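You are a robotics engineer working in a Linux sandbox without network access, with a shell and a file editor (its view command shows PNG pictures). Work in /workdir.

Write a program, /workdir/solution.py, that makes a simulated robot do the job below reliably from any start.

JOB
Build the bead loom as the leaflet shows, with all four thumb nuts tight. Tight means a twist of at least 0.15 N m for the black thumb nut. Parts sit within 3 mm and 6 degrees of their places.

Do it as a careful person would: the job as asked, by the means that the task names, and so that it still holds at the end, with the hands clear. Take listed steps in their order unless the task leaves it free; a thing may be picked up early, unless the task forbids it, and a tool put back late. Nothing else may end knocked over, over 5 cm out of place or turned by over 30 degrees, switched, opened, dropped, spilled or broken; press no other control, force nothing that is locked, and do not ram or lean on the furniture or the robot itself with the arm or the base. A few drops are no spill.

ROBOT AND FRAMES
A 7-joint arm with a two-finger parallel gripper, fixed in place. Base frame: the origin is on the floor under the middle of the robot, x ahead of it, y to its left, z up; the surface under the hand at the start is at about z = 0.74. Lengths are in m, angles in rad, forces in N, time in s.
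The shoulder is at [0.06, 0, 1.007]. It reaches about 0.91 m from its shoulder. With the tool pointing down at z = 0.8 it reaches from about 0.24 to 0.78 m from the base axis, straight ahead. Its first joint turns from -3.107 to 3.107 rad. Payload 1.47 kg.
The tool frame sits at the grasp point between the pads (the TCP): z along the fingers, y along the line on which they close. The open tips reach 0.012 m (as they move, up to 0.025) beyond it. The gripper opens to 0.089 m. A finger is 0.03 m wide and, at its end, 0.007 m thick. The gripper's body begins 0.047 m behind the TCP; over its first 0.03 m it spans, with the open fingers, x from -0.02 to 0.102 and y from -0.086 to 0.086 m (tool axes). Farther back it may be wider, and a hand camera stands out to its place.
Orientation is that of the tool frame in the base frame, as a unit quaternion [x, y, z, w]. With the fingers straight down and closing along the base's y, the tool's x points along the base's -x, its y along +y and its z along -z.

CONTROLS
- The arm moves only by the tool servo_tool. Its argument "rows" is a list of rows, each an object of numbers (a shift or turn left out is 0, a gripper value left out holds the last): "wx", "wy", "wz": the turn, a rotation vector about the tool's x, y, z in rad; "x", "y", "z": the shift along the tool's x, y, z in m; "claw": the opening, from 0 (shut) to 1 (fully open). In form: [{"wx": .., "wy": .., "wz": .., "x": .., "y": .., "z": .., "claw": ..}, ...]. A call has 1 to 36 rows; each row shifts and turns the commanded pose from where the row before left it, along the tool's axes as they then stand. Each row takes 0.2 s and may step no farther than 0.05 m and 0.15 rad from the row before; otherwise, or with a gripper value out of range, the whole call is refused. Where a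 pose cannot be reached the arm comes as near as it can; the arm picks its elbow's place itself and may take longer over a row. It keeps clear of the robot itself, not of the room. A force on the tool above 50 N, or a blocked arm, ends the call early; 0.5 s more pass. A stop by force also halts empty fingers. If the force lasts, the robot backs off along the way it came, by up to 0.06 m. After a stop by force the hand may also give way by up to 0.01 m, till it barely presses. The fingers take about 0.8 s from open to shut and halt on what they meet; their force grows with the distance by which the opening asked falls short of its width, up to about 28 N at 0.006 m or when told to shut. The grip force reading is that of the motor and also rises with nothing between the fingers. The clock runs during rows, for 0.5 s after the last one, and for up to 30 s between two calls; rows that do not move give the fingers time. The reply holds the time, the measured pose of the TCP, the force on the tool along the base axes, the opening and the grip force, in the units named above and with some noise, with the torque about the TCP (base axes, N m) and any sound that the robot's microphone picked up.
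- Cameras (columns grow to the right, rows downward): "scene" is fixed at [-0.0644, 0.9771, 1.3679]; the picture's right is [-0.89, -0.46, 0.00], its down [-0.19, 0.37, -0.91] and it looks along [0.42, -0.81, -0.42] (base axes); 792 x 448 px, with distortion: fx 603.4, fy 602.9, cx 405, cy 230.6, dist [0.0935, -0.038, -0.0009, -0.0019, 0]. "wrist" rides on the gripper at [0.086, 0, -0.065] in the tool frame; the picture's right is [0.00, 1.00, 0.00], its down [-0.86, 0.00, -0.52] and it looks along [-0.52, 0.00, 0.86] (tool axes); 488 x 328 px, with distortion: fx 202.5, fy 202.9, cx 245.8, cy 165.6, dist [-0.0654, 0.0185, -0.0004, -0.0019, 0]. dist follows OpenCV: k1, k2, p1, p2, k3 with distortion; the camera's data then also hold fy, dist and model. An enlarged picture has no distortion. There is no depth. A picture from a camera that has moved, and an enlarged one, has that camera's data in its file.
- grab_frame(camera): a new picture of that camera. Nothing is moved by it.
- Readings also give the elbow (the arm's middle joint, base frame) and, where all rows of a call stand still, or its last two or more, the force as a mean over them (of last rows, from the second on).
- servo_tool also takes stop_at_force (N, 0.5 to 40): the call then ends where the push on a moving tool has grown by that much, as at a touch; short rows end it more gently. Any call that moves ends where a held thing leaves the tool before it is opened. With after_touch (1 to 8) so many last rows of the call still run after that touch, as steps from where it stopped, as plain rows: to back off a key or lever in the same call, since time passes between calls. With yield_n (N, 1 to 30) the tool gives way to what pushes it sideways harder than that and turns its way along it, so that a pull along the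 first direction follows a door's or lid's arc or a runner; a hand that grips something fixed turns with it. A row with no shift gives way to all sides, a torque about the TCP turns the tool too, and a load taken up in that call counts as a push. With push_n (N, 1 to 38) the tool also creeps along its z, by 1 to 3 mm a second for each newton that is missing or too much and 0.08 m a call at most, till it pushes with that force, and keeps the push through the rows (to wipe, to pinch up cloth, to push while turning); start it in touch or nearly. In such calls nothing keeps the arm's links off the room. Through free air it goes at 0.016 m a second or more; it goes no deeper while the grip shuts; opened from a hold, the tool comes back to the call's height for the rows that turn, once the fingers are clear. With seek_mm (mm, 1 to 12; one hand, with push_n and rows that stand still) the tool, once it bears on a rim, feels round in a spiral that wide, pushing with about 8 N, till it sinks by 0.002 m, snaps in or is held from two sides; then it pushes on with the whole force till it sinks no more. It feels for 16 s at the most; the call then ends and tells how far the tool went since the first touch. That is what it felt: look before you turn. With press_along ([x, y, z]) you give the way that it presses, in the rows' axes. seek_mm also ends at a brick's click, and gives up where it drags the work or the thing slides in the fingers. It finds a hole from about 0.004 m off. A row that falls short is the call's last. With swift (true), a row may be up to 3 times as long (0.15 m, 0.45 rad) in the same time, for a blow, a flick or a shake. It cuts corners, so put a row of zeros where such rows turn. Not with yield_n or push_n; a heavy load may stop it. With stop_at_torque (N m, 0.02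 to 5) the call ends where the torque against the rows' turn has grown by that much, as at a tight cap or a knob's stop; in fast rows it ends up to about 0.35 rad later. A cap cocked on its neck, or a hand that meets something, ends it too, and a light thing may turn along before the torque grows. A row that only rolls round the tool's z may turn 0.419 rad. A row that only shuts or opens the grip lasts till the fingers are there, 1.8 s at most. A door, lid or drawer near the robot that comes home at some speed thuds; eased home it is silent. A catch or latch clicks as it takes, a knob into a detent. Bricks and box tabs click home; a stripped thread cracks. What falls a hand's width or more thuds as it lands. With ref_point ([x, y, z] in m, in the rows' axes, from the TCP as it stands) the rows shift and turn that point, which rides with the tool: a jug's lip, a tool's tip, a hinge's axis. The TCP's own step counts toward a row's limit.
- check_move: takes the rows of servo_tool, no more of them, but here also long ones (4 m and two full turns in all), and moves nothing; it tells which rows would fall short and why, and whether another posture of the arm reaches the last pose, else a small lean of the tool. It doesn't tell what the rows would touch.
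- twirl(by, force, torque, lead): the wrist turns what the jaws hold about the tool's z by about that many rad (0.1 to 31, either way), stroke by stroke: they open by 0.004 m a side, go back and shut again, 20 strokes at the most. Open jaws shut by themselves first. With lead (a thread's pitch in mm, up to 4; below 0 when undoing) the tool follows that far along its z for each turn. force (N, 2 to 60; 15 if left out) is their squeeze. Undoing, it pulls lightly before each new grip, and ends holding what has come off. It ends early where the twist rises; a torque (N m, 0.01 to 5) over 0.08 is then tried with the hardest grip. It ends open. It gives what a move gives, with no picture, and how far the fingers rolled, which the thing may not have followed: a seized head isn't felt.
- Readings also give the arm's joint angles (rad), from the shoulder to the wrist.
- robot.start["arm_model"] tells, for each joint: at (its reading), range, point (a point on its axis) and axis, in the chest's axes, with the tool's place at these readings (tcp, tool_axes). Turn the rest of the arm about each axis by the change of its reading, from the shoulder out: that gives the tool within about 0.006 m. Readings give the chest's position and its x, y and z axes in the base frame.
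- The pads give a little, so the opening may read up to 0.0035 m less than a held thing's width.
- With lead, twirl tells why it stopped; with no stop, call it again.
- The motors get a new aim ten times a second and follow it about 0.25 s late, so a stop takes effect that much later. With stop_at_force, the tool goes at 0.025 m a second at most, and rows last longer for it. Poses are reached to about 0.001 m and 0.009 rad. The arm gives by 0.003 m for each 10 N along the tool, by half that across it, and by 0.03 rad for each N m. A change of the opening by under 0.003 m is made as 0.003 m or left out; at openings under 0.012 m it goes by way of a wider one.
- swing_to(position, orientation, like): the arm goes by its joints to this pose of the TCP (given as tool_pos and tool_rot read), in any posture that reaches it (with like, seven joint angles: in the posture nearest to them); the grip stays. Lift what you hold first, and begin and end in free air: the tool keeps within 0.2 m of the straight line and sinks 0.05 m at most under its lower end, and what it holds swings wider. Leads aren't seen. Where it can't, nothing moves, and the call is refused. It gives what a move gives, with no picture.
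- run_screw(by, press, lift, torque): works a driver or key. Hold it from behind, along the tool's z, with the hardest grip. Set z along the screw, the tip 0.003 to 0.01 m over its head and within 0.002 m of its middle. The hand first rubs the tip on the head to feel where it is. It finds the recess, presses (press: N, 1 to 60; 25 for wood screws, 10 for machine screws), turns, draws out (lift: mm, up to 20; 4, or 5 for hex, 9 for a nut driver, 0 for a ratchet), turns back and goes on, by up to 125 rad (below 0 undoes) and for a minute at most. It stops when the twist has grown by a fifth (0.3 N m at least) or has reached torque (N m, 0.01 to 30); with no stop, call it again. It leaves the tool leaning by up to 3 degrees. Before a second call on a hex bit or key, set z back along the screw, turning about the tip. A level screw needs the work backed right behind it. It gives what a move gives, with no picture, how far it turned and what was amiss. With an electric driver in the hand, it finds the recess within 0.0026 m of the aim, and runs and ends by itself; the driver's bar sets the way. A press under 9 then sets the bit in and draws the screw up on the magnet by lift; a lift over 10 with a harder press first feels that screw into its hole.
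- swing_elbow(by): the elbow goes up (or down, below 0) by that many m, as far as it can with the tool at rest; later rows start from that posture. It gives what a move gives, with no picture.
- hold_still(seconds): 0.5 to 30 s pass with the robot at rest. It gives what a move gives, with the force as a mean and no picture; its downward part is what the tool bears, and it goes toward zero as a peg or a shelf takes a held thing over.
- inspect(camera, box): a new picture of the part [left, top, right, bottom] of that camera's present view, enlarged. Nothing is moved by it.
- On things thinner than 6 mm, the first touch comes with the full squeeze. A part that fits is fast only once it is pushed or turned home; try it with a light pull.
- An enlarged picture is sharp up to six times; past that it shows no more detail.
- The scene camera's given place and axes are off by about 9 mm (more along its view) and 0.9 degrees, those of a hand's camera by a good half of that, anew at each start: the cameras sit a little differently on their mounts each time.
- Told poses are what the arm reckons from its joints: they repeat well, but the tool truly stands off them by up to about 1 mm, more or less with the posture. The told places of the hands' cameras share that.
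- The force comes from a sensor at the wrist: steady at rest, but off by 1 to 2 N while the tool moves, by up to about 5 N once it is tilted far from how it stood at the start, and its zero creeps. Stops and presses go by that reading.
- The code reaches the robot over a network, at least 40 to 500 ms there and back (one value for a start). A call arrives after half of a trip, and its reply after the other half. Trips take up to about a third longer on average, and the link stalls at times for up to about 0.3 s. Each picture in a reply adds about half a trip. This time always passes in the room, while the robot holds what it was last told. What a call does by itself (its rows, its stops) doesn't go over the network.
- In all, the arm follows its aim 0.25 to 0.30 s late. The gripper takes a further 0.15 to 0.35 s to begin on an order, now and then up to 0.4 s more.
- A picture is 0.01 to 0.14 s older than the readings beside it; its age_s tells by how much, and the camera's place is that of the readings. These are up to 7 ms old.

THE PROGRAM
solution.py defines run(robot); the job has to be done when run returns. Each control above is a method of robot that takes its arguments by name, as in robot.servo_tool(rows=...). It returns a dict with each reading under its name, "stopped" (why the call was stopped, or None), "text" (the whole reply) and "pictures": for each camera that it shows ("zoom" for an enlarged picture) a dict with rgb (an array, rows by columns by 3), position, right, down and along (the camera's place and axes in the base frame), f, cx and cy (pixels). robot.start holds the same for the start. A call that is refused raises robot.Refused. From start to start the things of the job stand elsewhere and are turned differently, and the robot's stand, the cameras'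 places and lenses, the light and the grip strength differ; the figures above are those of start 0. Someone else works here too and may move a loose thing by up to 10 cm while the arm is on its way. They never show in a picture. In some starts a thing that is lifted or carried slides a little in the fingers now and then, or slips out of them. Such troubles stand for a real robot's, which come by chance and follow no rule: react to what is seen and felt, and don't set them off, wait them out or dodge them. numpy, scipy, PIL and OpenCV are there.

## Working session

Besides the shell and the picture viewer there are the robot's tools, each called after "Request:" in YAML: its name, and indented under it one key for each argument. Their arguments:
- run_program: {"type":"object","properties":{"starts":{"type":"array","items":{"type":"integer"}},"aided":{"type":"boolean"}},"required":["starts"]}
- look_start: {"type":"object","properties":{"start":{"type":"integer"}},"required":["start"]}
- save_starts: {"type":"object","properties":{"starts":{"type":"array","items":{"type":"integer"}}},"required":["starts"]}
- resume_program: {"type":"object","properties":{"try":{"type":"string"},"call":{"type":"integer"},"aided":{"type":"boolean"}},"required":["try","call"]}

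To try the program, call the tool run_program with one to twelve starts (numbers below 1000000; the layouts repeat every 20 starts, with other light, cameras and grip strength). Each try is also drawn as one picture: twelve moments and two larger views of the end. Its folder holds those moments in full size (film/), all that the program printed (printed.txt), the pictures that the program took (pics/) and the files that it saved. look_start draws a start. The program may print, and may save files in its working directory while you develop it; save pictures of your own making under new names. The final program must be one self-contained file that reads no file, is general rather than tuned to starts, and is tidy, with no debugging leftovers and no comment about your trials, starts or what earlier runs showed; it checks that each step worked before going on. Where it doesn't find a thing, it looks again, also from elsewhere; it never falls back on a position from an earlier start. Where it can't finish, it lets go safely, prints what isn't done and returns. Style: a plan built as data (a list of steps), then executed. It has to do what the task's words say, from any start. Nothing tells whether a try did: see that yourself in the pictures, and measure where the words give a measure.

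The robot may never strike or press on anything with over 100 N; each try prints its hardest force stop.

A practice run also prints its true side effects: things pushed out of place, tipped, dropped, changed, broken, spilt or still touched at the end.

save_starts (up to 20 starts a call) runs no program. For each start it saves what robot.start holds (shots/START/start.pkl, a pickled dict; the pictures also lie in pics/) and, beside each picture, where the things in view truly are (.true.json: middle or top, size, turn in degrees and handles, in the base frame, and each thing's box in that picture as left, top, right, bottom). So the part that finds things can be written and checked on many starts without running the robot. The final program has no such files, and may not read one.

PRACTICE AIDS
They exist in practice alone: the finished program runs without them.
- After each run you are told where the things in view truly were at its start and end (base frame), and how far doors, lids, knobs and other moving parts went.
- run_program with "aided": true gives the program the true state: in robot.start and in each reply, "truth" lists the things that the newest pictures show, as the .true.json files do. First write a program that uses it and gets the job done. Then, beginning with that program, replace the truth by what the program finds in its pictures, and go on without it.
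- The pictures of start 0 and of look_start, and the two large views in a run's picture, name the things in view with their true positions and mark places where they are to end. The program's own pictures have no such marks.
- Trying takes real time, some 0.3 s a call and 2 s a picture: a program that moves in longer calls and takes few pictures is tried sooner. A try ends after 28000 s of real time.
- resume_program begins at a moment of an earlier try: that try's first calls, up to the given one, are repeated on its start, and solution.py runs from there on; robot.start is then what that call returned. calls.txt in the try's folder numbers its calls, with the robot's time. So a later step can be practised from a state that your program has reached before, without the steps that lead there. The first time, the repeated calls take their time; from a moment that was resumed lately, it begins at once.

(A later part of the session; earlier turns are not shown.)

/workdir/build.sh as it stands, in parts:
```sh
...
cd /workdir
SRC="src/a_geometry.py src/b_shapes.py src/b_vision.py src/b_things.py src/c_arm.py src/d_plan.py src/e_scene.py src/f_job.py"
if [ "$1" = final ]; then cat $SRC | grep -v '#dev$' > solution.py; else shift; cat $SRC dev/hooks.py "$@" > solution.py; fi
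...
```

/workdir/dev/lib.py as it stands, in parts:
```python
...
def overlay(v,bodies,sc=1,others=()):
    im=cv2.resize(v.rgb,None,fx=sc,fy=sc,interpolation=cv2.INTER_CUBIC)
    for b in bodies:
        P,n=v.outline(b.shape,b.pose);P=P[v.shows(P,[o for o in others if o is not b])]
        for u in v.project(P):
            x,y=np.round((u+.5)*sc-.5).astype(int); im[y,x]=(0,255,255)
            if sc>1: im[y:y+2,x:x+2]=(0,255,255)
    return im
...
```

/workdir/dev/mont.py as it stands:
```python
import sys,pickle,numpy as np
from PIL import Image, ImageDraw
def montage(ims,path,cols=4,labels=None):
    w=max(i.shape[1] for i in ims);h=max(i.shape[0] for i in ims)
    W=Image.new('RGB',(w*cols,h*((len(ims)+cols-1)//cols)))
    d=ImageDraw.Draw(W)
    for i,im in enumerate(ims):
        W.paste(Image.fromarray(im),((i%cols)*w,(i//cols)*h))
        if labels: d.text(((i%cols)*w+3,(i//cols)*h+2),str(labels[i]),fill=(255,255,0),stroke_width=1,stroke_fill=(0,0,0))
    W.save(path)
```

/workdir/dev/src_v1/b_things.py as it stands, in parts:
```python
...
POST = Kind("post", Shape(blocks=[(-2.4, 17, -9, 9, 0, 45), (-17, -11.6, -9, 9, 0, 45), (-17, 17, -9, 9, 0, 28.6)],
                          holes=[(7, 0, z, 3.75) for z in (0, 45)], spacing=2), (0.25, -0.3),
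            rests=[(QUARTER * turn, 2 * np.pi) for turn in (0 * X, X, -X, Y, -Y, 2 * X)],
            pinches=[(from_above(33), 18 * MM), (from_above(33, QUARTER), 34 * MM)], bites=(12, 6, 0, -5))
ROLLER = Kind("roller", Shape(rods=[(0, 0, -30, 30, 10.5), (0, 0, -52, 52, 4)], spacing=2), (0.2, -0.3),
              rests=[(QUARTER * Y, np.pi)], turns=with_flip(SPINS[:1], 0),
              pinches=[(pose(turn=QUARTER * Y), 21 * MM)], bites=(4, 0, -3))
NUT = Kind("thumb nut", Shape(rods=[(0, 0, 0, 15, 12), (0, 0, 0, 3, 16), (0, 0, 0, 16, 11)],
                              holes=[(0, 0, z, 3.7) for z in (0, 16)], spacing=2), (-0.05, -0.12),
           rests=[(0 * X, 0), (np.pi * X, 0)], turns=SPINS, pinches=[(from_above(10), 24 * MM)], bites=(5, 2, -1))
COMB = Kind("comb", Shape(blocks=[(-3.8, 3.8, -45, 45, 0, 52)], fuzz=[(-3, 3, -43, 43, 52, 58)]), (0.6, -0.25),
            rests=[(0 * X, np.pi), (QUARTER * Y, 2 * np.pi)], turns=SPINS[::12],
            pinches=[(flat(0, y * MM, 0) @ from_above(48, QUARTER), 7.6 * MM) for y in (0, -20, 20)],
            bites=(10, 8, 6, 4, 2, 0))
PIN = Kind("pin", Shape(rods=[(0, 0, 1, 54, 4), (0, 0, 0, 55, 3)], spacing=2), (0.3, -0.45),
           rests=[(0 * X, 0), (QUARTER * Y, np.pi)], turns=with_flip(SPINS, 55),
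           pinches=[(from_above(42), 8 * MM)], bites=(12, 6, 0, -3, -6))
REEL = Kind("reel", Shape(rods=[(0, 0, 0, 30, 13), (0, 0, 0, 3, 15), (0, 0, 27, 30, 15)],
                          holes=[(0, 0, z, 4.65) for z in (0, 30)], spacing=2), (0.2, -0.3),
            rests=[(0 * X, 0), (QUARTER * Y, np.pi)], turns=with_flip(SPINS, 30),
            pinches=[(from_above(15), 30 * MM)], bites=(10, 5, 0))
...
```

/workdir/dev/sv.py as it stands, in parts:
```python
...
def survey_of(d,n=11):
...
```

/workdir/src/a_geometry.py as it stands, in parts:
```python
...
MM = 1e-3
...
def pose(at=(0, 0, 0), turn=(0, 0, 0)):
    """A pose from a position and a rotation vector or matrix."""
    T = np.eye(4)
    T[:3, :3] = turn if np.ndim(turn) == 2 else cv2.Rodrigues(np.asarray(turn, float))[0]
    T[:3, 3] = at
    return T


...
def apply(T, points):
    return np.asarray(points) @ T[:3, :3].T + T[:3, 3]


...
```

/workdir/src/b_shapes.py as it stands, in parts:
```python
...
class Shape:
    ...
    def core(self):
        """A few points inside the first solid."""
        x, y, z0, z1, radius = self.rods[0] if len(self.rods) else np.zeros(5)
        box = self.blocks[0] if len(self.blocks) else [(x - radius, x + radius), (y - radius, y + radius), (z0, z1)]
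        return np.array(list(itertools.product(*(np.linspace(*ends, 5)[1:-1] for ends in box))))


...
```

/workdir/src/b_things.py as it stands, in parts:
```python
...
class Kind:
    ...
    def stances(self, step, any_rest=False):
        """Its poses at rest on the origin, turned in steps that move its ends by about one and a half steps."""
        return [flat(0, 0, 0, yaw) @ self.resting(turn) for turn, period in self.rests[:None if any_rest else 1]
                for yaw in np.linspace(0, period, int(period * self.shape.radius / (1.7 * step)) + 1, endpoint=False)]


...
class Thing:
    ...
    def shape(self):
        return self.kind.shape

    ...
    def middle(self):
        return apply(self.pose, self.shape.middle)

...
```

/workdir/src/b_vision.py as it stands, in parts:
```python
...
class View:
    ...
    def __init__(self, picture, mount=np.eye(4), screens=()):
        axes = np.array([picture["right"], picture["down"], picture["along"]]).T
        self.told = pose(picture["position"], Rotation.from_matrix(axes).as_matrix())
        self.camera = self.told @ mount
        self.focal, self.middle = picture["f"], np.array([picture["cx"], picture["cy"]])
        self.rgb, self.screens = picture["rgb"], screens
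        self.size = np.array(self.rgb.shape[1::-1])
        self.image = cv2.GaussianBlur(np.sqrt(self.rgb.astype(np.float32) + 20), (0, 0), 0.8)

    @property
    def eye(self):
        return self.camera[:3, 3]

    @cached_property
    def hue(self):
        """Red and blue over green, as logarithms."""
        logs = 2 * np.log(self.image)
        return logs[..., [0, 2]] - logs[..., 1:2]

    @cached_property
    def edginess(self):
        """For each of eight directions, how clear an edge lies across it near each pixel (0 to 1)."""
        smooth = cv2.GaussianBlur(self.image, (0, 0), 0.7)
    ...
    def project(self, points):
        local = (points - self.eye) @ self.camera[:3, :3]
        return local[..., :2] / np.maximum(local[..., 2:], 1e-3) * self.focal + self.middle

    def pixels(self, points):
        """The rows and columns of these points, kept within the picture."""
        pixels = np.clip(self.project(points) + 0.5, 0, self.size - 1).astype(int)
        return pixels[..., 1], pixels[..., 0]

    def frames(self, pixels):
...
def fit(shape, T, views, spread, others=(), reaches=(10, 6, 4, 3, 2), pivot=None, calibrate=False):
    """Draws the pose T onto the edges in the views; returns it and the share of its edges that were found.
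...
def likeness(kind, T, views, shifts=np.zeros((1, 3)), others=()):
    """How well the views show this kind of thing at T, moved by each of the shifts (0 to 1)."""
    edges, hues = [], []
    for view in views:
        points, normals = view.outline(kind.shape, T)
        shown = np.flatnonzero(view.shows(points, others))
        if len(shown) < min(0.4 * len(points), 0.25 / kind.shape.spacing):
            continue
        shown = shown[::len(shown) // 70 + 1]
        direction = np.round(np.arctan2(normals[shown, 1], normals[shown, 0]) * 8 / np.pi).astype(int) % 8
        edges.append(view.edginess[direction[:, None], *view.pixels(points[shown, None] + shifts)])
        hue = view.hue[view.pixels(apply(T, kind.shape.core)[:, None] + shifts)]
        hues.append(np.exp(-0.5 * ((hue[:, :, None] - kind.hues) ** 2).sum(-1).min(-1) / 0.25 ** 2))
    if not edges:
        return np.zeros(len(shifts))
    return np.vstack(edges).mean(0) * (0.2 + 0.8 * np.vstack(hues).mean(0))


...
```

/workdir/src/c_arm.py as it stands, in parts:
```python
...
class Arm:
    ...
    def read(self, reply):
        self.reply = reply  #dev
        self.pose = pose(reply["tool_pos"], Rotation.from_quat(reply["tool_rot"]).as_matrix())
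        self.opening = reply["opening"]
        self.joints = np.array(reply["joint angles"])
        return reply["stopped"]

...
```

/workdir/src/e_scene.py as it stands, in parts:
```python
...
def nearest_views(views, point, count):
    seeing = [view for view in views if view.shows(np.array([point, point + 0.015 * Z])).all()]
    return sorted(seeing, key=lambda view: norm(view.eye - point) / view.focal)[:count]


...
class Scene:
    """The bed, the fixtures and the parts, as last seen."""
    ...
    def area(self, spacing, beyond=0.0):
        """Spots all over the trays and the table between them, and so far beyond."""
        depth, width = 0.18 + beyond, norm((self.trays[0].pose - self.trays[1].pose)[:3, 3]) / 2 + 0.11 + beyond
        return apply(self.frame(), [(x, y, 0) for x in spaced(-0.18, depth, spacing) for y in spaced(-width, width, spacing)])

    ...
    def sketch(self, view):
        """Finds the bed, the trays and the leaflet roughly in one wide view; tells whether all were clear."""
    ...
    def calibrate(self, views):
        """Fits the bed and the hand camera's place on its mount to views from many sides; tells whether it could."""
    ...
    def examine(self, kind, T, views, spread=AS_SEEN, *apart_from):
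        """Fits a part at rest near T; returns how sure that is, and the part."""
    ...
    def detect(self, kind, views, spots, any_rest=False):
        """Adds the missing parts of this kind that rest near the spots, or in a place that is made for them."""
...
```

View /workdir/start0/pics/000_scene.png

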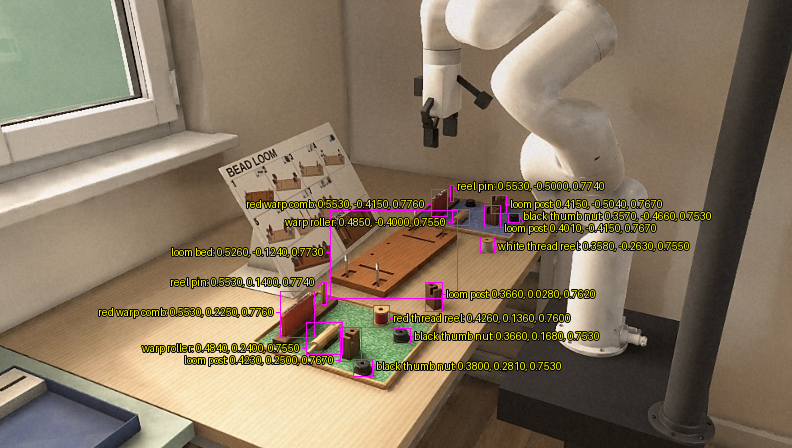

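```bash
cd /workdir; cat dev/s1.py dev/sv.py dev/mj.py; ls runs; ls runs/010_start0 | head -30; cat runs/010_start0/printed.txt | head -50
```

```text
exec(open('/workdir/dev/sv.py').read())
def truth_of(d):
    k=int(d.split('start')[1].split('/')[0])%20
    return json.load(open(glob.glob(f'/workdir/shots/{k}/pics/*scene*.true.json')[0]))['things']
ims=[]
for d in sys.argv[1:]:
    t0=time.time();o,V=survey_of(d);s=Scene();s.sketch(o);t1=time.time();s.calibrate(V);t2=time.time()
    for k in (NUT,REEL,POST,ROLLER,COMB,PIN): s.detect(k,V,s.area(.036))
    print(d,{k.name:s.missing(k) for k in (NUT,REEL,POST,ROLLER,COMB,PIN)},[p.red for p in s.loose(REEL)],np.array([t1-t0,t2-t1,time.time()-t2]))
    print([round(min(norm((t.middle-x['centre'])[:2]) for t in s.things())/MM,1) for x in truth_of(d)])
    print('leaflet',apply(inv(s.frame()),s.leaflet.pose[:3,3]),yaw_of(inv(s.frame())@s.leaflet.pose))
    ims+=[overlay(v,s.things(),1,s.things()) for v in (V[0],V[4],V[5],V[-1])]
montage(ims,'pics/c.png',4)
import os
os.environ.setdefault('SRC','a_geometry b_shapes b_vision b_things c_arm d_plan e_scene')
exec(open('/workdir/dev/lib.py').read())
import json
def note(*a): print(*[np.round(x,3) if isinstance(x,(float,np.floating)) else x for x in a])
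def loadpic(f):
    j=json.load(open(f[:-4]+'.json'));j['rgb']=cv2.imread(f)[...,::-1].copy();return j
def survey_of(d,n=11):
    F=sorted(glob.glob(d+'/pics/*_zoom.png'));P=[loadpic(f) for f in F[:n+1]]
    w=loadpic(d+'/pics/000_wrist.png')
    lens=pose((.086,0,-.065),np.array([[0,1,0],[-.857,0,-.515],[-.515,0,.857]]).T)
    V=[]
    for p in P[1:]:
        if abs(p['f']-P[1]['f'])>1 or abs(p['cy']-P[1]['cy'])>1: break
        v=View(p);v.screens=[Thing(Kind('hand',hand_shape(.089,False)),v.told@inv(lens))];V.append(v)
    return View(P[0]),V
def ortho(v,T,xs,ys,z):
    P=np.stack(np.meshgrid(xs,ys),-1);P=np.dstack([P,np.full(P.shape[:2],z)])*MM
    return cv2.remap(v.rgb,v.project(apply(T,P)).astype(np.float32),None,cv2.INTER_CUBIC)
import sys,glob,cv2
sys.path.insert(0,'/workdir/dev')
from mont import montage
d=sys.argv[1];sel=[]
for a in sys.argv[2:]:
    if '-' in a: x,y=map(int,a.split('-'));sel+=range(x,y+1)
    else: sel.append(int(a))
F=[glob.glob(f'{d}/v{i:03d}_*.jpg') for i in sel];F=[f[0] for f in F if f]
montage([cv2.imread(f)[...,::-1].copy() for f in F],'/workdir/pics/c.png',3,labels=[f.split('/')[-1][:-4] for f in F])
002_start2
003_start2
004_start2
005_start0
006_start0
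007_start0
008_start12
008_start17
008_start2
008_start7
009_start20
009_start21
009_start23
009_start24
009_start25
009_start26
009_start28
009_start30
009_start33
009_start35
009_start36
009_start39
010_start0
010_start1
010_start10
010_start15
calls.txt
film
film.png
log.txt
pics
printed.txt
solution.py
v001_survey.jpg
v002_survey.jpg
v003_survey.jpg
v004_survey.jpg
v005_survey.jpg
v006_survey.jpg
v007_survey.jpg
v008_survey.jpg
v009_survey.jpg
v010_survey.jpg
v011_survey.jpg
v012_pick.jpg
v013_sight.jpg
v014_sight.jpg
v015_result.jpg
v016_pick.jpg
v017_sight.jpg
v018_sight.jpg
v019_result.jpg
v020_pick.jpg
v021_sight.jpg
v022_sight.jpg
v023_result.jpg
dropped
```

```bash
cd /workdir; cat dev/lib.py | head -60; cat > dev/s2.py <<'E'
exec(open('/workdir/dev/sv.py').read())
import cProfile,pstats
o,V=survey_of('runs/010_start0');s=Scene()
pr=cProfile.Profile();pr.enable()
s.sketch(o);s.calibrate(V)
for k in (NUT,REEL,POST,ROLLER,COMB,PIN):
    t=time.time();s.detect(k,V,s.area(.036));print(time.time()-t,len(k.stances(3*MM)),len(s.area(.036)))
pr.disable();pstats.Stats(pr).sort_stats('tottime').print_stats(16)
E
python dev/s2.py 2>&1 | cut -c1-170
```

```text
import sys,pickle,glob,time,os
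sys.path.insert(0,'/workdir/dev')
from mont import montage
for _f in os.environ.get('SRC','a_geometry b_shapes b_vision b_things c_arm d_plan').split(): exec(compile(open(f'/workdir/src/{_f}.py').read(),_f,'exec'))
np.set_printoptions(precision=3,suppress=True,linewidth=170)
def overlay(v,bodies,sc=1,others=()):
    im=cv2.resize(v.rgb,None,fx=sc,fy=sc,interpolation=cv2.INTER_CUBIC)
    for b in bodies:
        P,n=v.outline(b.shape,b.pose);P=P[v.shows(P,[o for o in others if o is not b])]
        for u in v.project(P):
            x,y=np.round((u+.5)*sc-.5).astype(int); im[y,x]=(0,255,255)
            if sc>1: im[y:y+2,x:x+2]=(0,255,255)
    return im
def truth_body(t):
    n=t['name'];x,y,z=t['centre'];a=np.radians(t['yaw']);f=t['foot_top_z'][0]
    if n=='warp roller': return Thing(ROLLER,flat(x,y,.7555,a+np.pi/2)@pose(turn=(0,np.pi/2,0)))
    s={'loom bed':BED,'loom post':POST,'red warp comb':COMB,'reel pin':PIN,'red thread reel':REEL,'white thread reel':REEL,'black thumb nut':NUT}[n]
    return Thing(s,flat(x,y,f,a))
SETS=sorted(glob.glob('/workdir/runs/00[89]*/log.pkl'))
def undist(pic):
    K=np.array([[pic['f'],0,pic['cx']],[0,pic['fy'],pic['cy']],[0,0,1]]); K2=K.copy(); K2[1,1]=pic['f']
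    return dict(pic,rgb=cv2.undistort(pic['rgb'],K,np.array(pic['dist']),None,K2))
sketch [0.481 0.451 0.479 0.696]
refine bed 0.532 0.397
calibrated 0.806
refine leaflet 0.636 0.74
refine green tray 0.603 0.64
refine blue tray 0.654 0.836
detect thumb nut [0.7  0.7  0.67 0.67 0.63 0.63 0.59 0.59 0.59 0.59 0.15 0.12 0.11]
2.0106940269470215 1 240
detect reel [0.69 0.69 0.38 0.38 0.38 0.38 0.32 0.26 0.25 0.24 0.24 0.24 0.19 0.19]
2.502601385116577 1 240
detect post [0.69 0.67 0.66 0.62 0.62 0.39 0.33 0.31 0.3  0.26 0.25 0.24 0.24 0.16]
32.53906846046448 37 240
detect roller [0.74 0.72 0.65 0.65 0.21 0.19 0.18 0.18 0.17 0.15 0.14 0.14 0.13 0.12]
26.603260040283203 32 240
detect comb [0.57 0.49]
0.028516530990600586 34 240
detect pin [0.67 0.52]
0.03932476043701172 1 240
         14672119 function calls (14653671 primitive calls) in 78.983 seconds

   Ordered by: internal time
   List reduced from 289 to 16 due to restriction <16>

   ncalls  tottime  percall  cumtime  percall filename:lineno(function)
    23161   17.971    0.001   73.396    0.003 b_vision:136(likeness)
  1465841   15.456    0.000   15.456    0.000 {method 'reduce' of 'numpy.ufunc' objects}
   204376   14.390    0.000   14.474    0.000 b_vision:37(project)
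    86269   11.114    0.000   23.482    0.000 b_shapes:42(hides)
    39005    2.042    0.000   13.378    0.000 b_shapes:86(outline)
   214177    1.104    0.000    1.142    0.000 a_geometry:32(apply)
    74868    0.585    0.000   17.813    0.000 b_vision:41(pixels)
   120013    0.563    0.000    0.563    0.000 {method 'astype' of 'numpy.ndarray' objects}
    39005    0.555    0.000   17.860    0.000 b_vision:57(outline)
    50665    0.490    0.000   17.512    0.000 b_vision:49(shows)
    50665    0.465    0.000    0.980    0.000 b_vision:46(frames)
    89573    0.446    0.000    0.980    0.000 a_geometry:28(inv)
```

```bash
cd /workdir; python - <<'E'
import re
p='src/b_vision.py';s=open(p).read()
s=s.replace('''        self.image = cv2.GaussianBlur(np.sqrt(self.rgb.astype(np.float32) + 20), (0, 0), 0.8)
''','''        self.image = cv2.GaussianBlur(np.sqrt(self.rgb.astype(np.float32) + 20), (0, 0), 0.8)
        self.tints = {}
''')
s=s.replace('''    @cached_property
    def edginess(self):''','''    def tint(self, kind):
        """How well each pixel's hue suits this kind of thing (0 to 1)."""
        if kind not in self.tints:
            self.tints[kind] = np.exp(-0.5 * ((self.hue[:, :, None] - kind.hues) ** 2).sum(-1).min(-1) / 0.25 ** 2)
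        return self.tints[kind]

    @cached_property
    def edginess(self):''')
s=s.replace('''        hue = view.hue[view.pixels(apply(T, kind.shape.core)[:, None] + shifts)]
        hues.append(np.exp(-0.5 * ((hue[:, :, None] - kind.hues) ** 2).sum(-1).min(-1) / 0.25 ** 2))
''','''        hues.append(view.tint(kind)[view.pixels(apply(T, kind.shape.core[::2])[:, None] + shifts)])
''')
s=s.replace('''        local = (points - self.eye) @ self.camera[:3, :3]
        return local[..., :2] / np.maximum(local[..., 2:], 1e-3) * self.focal + self.middle
''','''        x, y, depth = self.camera[:3, :3].T @ np.reshape(points - self.eye, (-1, 3)).T
        scale = self.focal / np.maximum(depth, 1e-3)
        return np.c_[x * scale + self.middle[0], y * scale + self.middle[1]].reshape(*np.shape(points)[:-1], 2)
''')
s=s.replace('''        pixels = np.clip(self.project(points) + 0.5, 0, self.size - 1).astype(int)
        return pixels[..., 1], pixels[..., 0]
''','''        pixels = self.project(points) + 0.5
        return tuple(np.clip(pixels[..., i], 0, self.size[i] - 1).astype(int) for i in (1, 0))
''')
open(p,'w').write(s)
E
python dev/s2.py 2>&1 | cut -c1-170 | head -32
cat > dev/s3.py <<'E'
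exec(open('/workdir/dev/sv.py').read())
def crop(v,b,r=60,sc=3):
    im=overlay(v,[b],sc);u=(v.project(b.middle)*sc).astype(int);r*=sc
    return cv2.getRectSubPix(im,(2*r,2*r),tuple(map(float,u)))
ims=[]
for d,k in (('runs/010_start0',REEL),('runs/010_start10',COMB)):
    o,V=survey_of(d);s=Scene();s.sketch(o);s.calibrate(V)
    if k is REEL: s.detect(k,V,s.area(.036));P=[s.parts[-1]]
    else: P=[s.examine(k,s.trays[1].pose@k.berth,V)[1]]
    for p in P:
        for v in nearest_views(V,p.middle,4):
            print(k.name,fit(k.shape,p.pose,[v],[1e-6]*6,reaches=(2,))[1],likeness(k,p.pose,[v]),v.hue[v.pixels(apply(p.pose,k.shape.core))].mean(0));ims.append(crop(v,p))
montage(ims,'pics/c.png',4)
E
python dev/s3.py
```

```text
sketch [0.486 0.431 0.476 0.695]
refine bed 0.533 0.397
calibrated 0.806
refine leaflet 0.638 0.712
refine green tray 0.593 0.64
refine blue tray 0.649 0.834
detect thumb nut [0.7  0.69 0.66 0.66 0.63 0.63 0.59 0.59 0.59 0.59 0.14 0.11]
1.785874843597412 1 240
detect reel [0.69 0.69 0.38 0.38 0.38 0.38 0.32 0.26 0.24 0.24 0.23 0.23 0.19 0.18]
2.253453493118286 1 240
detect post [0.69 0.67 0.66 0.62 0.61 0.39 0.34 0.31 0.3  0.25 0.25 0.23 0.22 0.16]
26.419716358184814 37 240
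detect roller [0.73 0.72 0.65 0.65 0.22 0.19 0.18 0.18 0.17 0.15 0.15 0.14 0.13 0.12]
21.424935817718506 32 240
detect comb [0.57 0.5 ]
0.04293084144592285 34 240
detect pin [0.67 0.54]
0.051927804946899414 1 240
         21750540 function calls (21732093 primitive calls) in 64.266 seconds

   Ordered by: internal time
   List reduced from 293 to 16 due to restriction <16>

   ncalls  tottime  percall  cumtime  percall filename:lineno(function)
    23160   12.830    0.001   58.482    0.003 b_vision:144(likeness)
  1389468   12.395    0.000   12.395    0.000 {method 'reduce' of 'numpy.ufunc' objects}
    86153   11.032    0.000   23.382    0.000 b_shapes:42(hides)
   204254    6.954    0.000   11.603    0.000 b_vision:44(project)
    38980    1.926    0.000   13.010    0.000 b_shapes:86(outline)
   213926    1.069    0.000    1.107    0.000 a_geometry:32(apply)
sketch [0.486 0.431 0.476 0.695]
refine bed 0.533 0.397
calibrated 0.806
refine leaflet 0.638 0.712
refine green tray 0.593 0.64
refine blue tray 0.649 0.834
detect reel [0.69 0.69 0.38 0.38 0.38 0.38 0.32 0.25 0.23 0.23 0.23 0.23 0.18 0.17]
reel 0.7183098591549296 [0.593] [ 0.224 -0.375]
reel 0.6 [0.528] [ 0.22  -0.363]
reel 0.6483516483516484 [0.634] [ 0.197 -0.323]
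reel 0.6538461538461539 [0.604] [ 0.198 -0.303]
sketch [0.492 0.419 0.45  0.802]
refine bed 0.472 0.359
calibrated 0.825
refine leaflet 0.673 0.692
refine green tray 0.636 0.763
refine blue tray 0.508 0.741
comb 0.48314606741573035 [0.425] [ 0.212 -0.046]
comb 0.5874125874125874 [0.575] [ 0.691 -0.042]
```

View /workdir/pics/c.png

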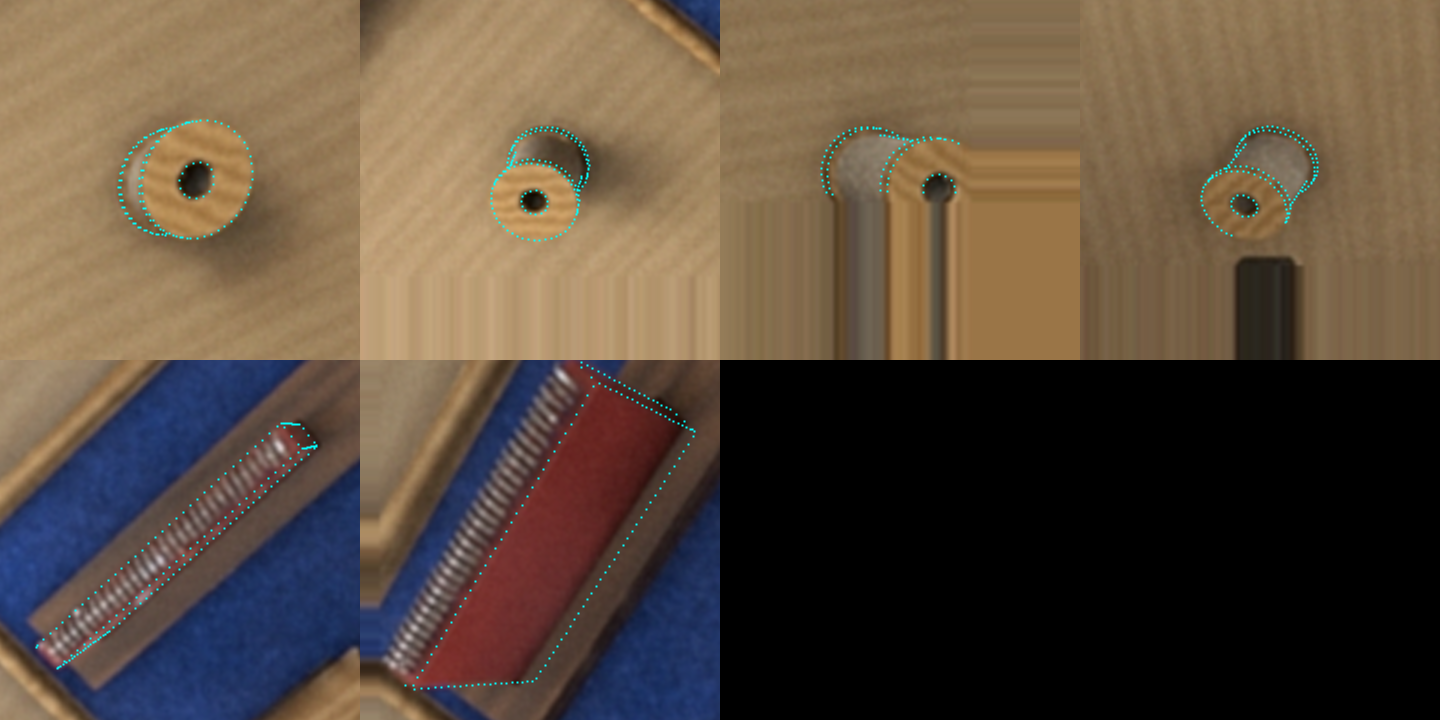

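```bash
cd /workdir; sed -n 14,75p runs/010_start0/log.txt | cut -c1-420; grep -h twirl runs/010_start10/log.txt | cut -c1-900 | head -4
```

```text
errors [0.3, 0.3, 0.6, 0.3, 8.5, 0.4, 0.3, 0.1, 0.2, 0.7, 0.8, 1.0, 157.8, 0.4, 0.4, 0.3]
== post 1 52.2
pick 0.72 [-0.86  0.52 -1.35] lean [ 0.  -0.   0.7] red 0.0
  down None [-0.18 -0.47 -0.32]
  grip 17.8 28.0 [-0.21  0.22 -0.04]
  lift None 17.8 [ 0.2  0.3 -0.5]
  carry None 17.8 roll -1.461 joints [ 2.37 -0.02 -2.32  2.31 -0.02  0.81 -1.44]
  sight 0.96 [-0.01 -0.07 -1.2 ] [ 0.22 -0.47  0.  ] bed 0.68 [-0.2   0.07 -0.37] [-0.05  0.01  0.  ]
  sight 0.97 [ 0.09  0.03 -0.05] [ 0.11 -0.09  0.13] bed 0.81 [ 0.14 -0.15  0.05] [-0.03  0.05 -0.03]
  above [  1.09   0.2  -60.36]
  touch [-0.22  0.04 -4.77] [-0.1 -0.2 -0.1] stopped in row 20: the force on the tool changed by as much as was asked; the commanded pose now lies on the row's line, as far along as the tool got
  seek [-3.67 -2.19  0.17] [-1.41  0.32  7.02] allow a turn about the tool's z of: [4.538, -2.269]
the tool went since the first touch: [-0.0032, -0.0031, 0.0]
chest position: [0.0001, 0.0001, 1.0072]
chest axes: [[1.0, 0.0, 0.0], [0.0, 1.0, 0.0], [0.0, 0.0, 1.0]]
stopped in row 3: it sank and bears again, or is held from two sides; the commanded pose is now the measured one
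  result 0.88 [ 4.79 -1.8  -2.11] [-0.87 -0.28  0.42]
== post 2 120.7
pick 0.81 [-0.19 -0.96 -1.04] lean [-0.    0.   -0.97] red 0.0
  down None [-0.22 -0.19 -0.38]
  grip 17.8 26.9 [-0.08  0.25 -0.07]
  lift None 17.8 [-0.2  0.  -0.3]
  carry None 17.8 roll 1.656 joints [ 2.56 -0.32 -2.48  2.   -0.24  0.9   1.83]
  sight 0.94 [ 0.06 -0.12 -0.89] [ 0.09 -0.43  0.05] bed 0.71 [ 2.07  1.63 -0.26] [ 0.04 -0.    0.35]
  sight 0.98 [0.15 0.64 0.15] [0.09 0.06 0.05] bed 0.77 [ 0.1   0.18 -0.05] [ 0.03 -0.04  0.05]
  above [ -0.71   0.47 -59.76]
  touch [-0.43 -0.08  0.64] [0.  0.6 0.2] stopped in row 25: the force on the tool changed by as much as was asked; the commanded pose now lies on the row's line, as far along as the tool got
  result 0.90 [-0.98 -0.   -2.2 ] [0.06 0.26 0.67]
== post 3 157.6
pick 0.69 [ 0.05  0.87 -0.72] lean [ 0.   -0.    0.87] red 0.0
  down None [-0.51  0.42 -0.06]
  grip 33.9 28.0 [0.13 0.42 0.  ]
  lift None 33.9 [ 0.2  0.5 -0.5]
  carry None 33.9 roll -0.502 joints [ 1.68 -0.32 -2.19  2.08 -0.33  0.9  -0.26]
  sight 0.87 [-0.68  0.56  0.24] [-0.1   0.89  0.08] bed 0.74 [ 0.15 -0.54  0.21] [0.01 0.04 0.14]
  sight 0.84 [-0.49  0.27 -0.02] [-0.11 -0.11  0.05] bed 0.73 [-0.41  0.05  0.01] [-0.01 -0.01 -0.23]
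  above [  0.1   -0.02 -59.45]
  touch [ -0.22   0.51 -53.45] [-0.3  0.5  0.3] stopped in row 6: the force on the tool changed by as much as was asked; the commanded pose now lies on the row's line, as far along as the tool got
  seek [-2.29 -0.42  1.86] [-0.32  0.64  4.61] ow a turn about the tool's z of: [3.491, -3.316]
the tool went since the first touch: [-0.0037, 0.0011, -0.0555]
chest position: [0.0001, 0.0001, 1.0072]
chest axes: [[1.0, 0.0, 0.0], [0.0, 1.0, 0.0], [0.0, 0.0, 1.0]]
stopped in row 3: it sank and bears again, or is held from two sides; the commanded pose is now the measured one
  result 0.94 [-0.45 -1.92 -1.72] [-0.18  0.24  0.14]
== post 4 193.7
pick 0.77 [ 0.06  1.3  -0.69] lean [0.   0.   0.57] red 0.0
  down None [-0.07 -0.47 -0.3 ]
  grip 33.9 27.9 [ 0.01  0.22 -0.21]
  lift None 33.9 [-0.1  0.6 -0.6]
  carry None 33.9 roll -0.433 joints [ 1.9  -0.61 -2.23  1.74 -0.54  1.07 -0.08]
  sight 0.83 [-0.3   0.32 -0.62] [-0.14  0.79 -0.09] bed 0.71 [-0.75  0.18  0.16] [ 0.01 -0.02 -0.03]
  sight 0.86 [-0.27 -0.1   0.19] [ 0.02 -0.16 -0.03] bed 0.70 [ 0.14  0.21 -0.1 ] [-0.02 -0.01 -0.07]
  above [ -0.38   0.45 -59.5 ]
  touch [ -0.77   1.17 -53.49] [-0.3  0.4  0. ] stopped in row 6: the force on the tool changed by as much as was asked; the commanded pose now lies on the row's line, as far along as the tool got
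  seek [-0.91 -0.37  1.02] [-0.73  0.61  2.55] low a turn about the tool's z of: [3.316, -3.316]
the tool went since the first touch: [-0.0013, 0.001, -0.0541]
chest position: [0.0001, 0.0001, 1.0072]
chest axes: [[1.0, 0.0, 0.0], [0.0, 1.0, 0.0], [0.0, 0.0, 1.0]]
stopped in row 3: it sank and bears again, or is held from two sides; the commanded pose is now the measured one
  result 0.95 [-0.12 -0.37 -1.07] [-0.26  0.22  0.02]
== roller 1 227.3
pick 0.59 [-0.27  0.16 -0.23] lean [-0.    0.   -1.06] red 0.0
  twirl [ -3.62   3.2  -13.42] -1.485 time_s: 303.9
  twirl [ -3.62   3.2  -13.42] -1.485 time_s: 306.1
  twirl [ -3.62   3.2  -13.42] -1.485 time_s: 308.2
  twirl [ -3.61   3.1  -13.42] -1.485 time_s: 310.4
```

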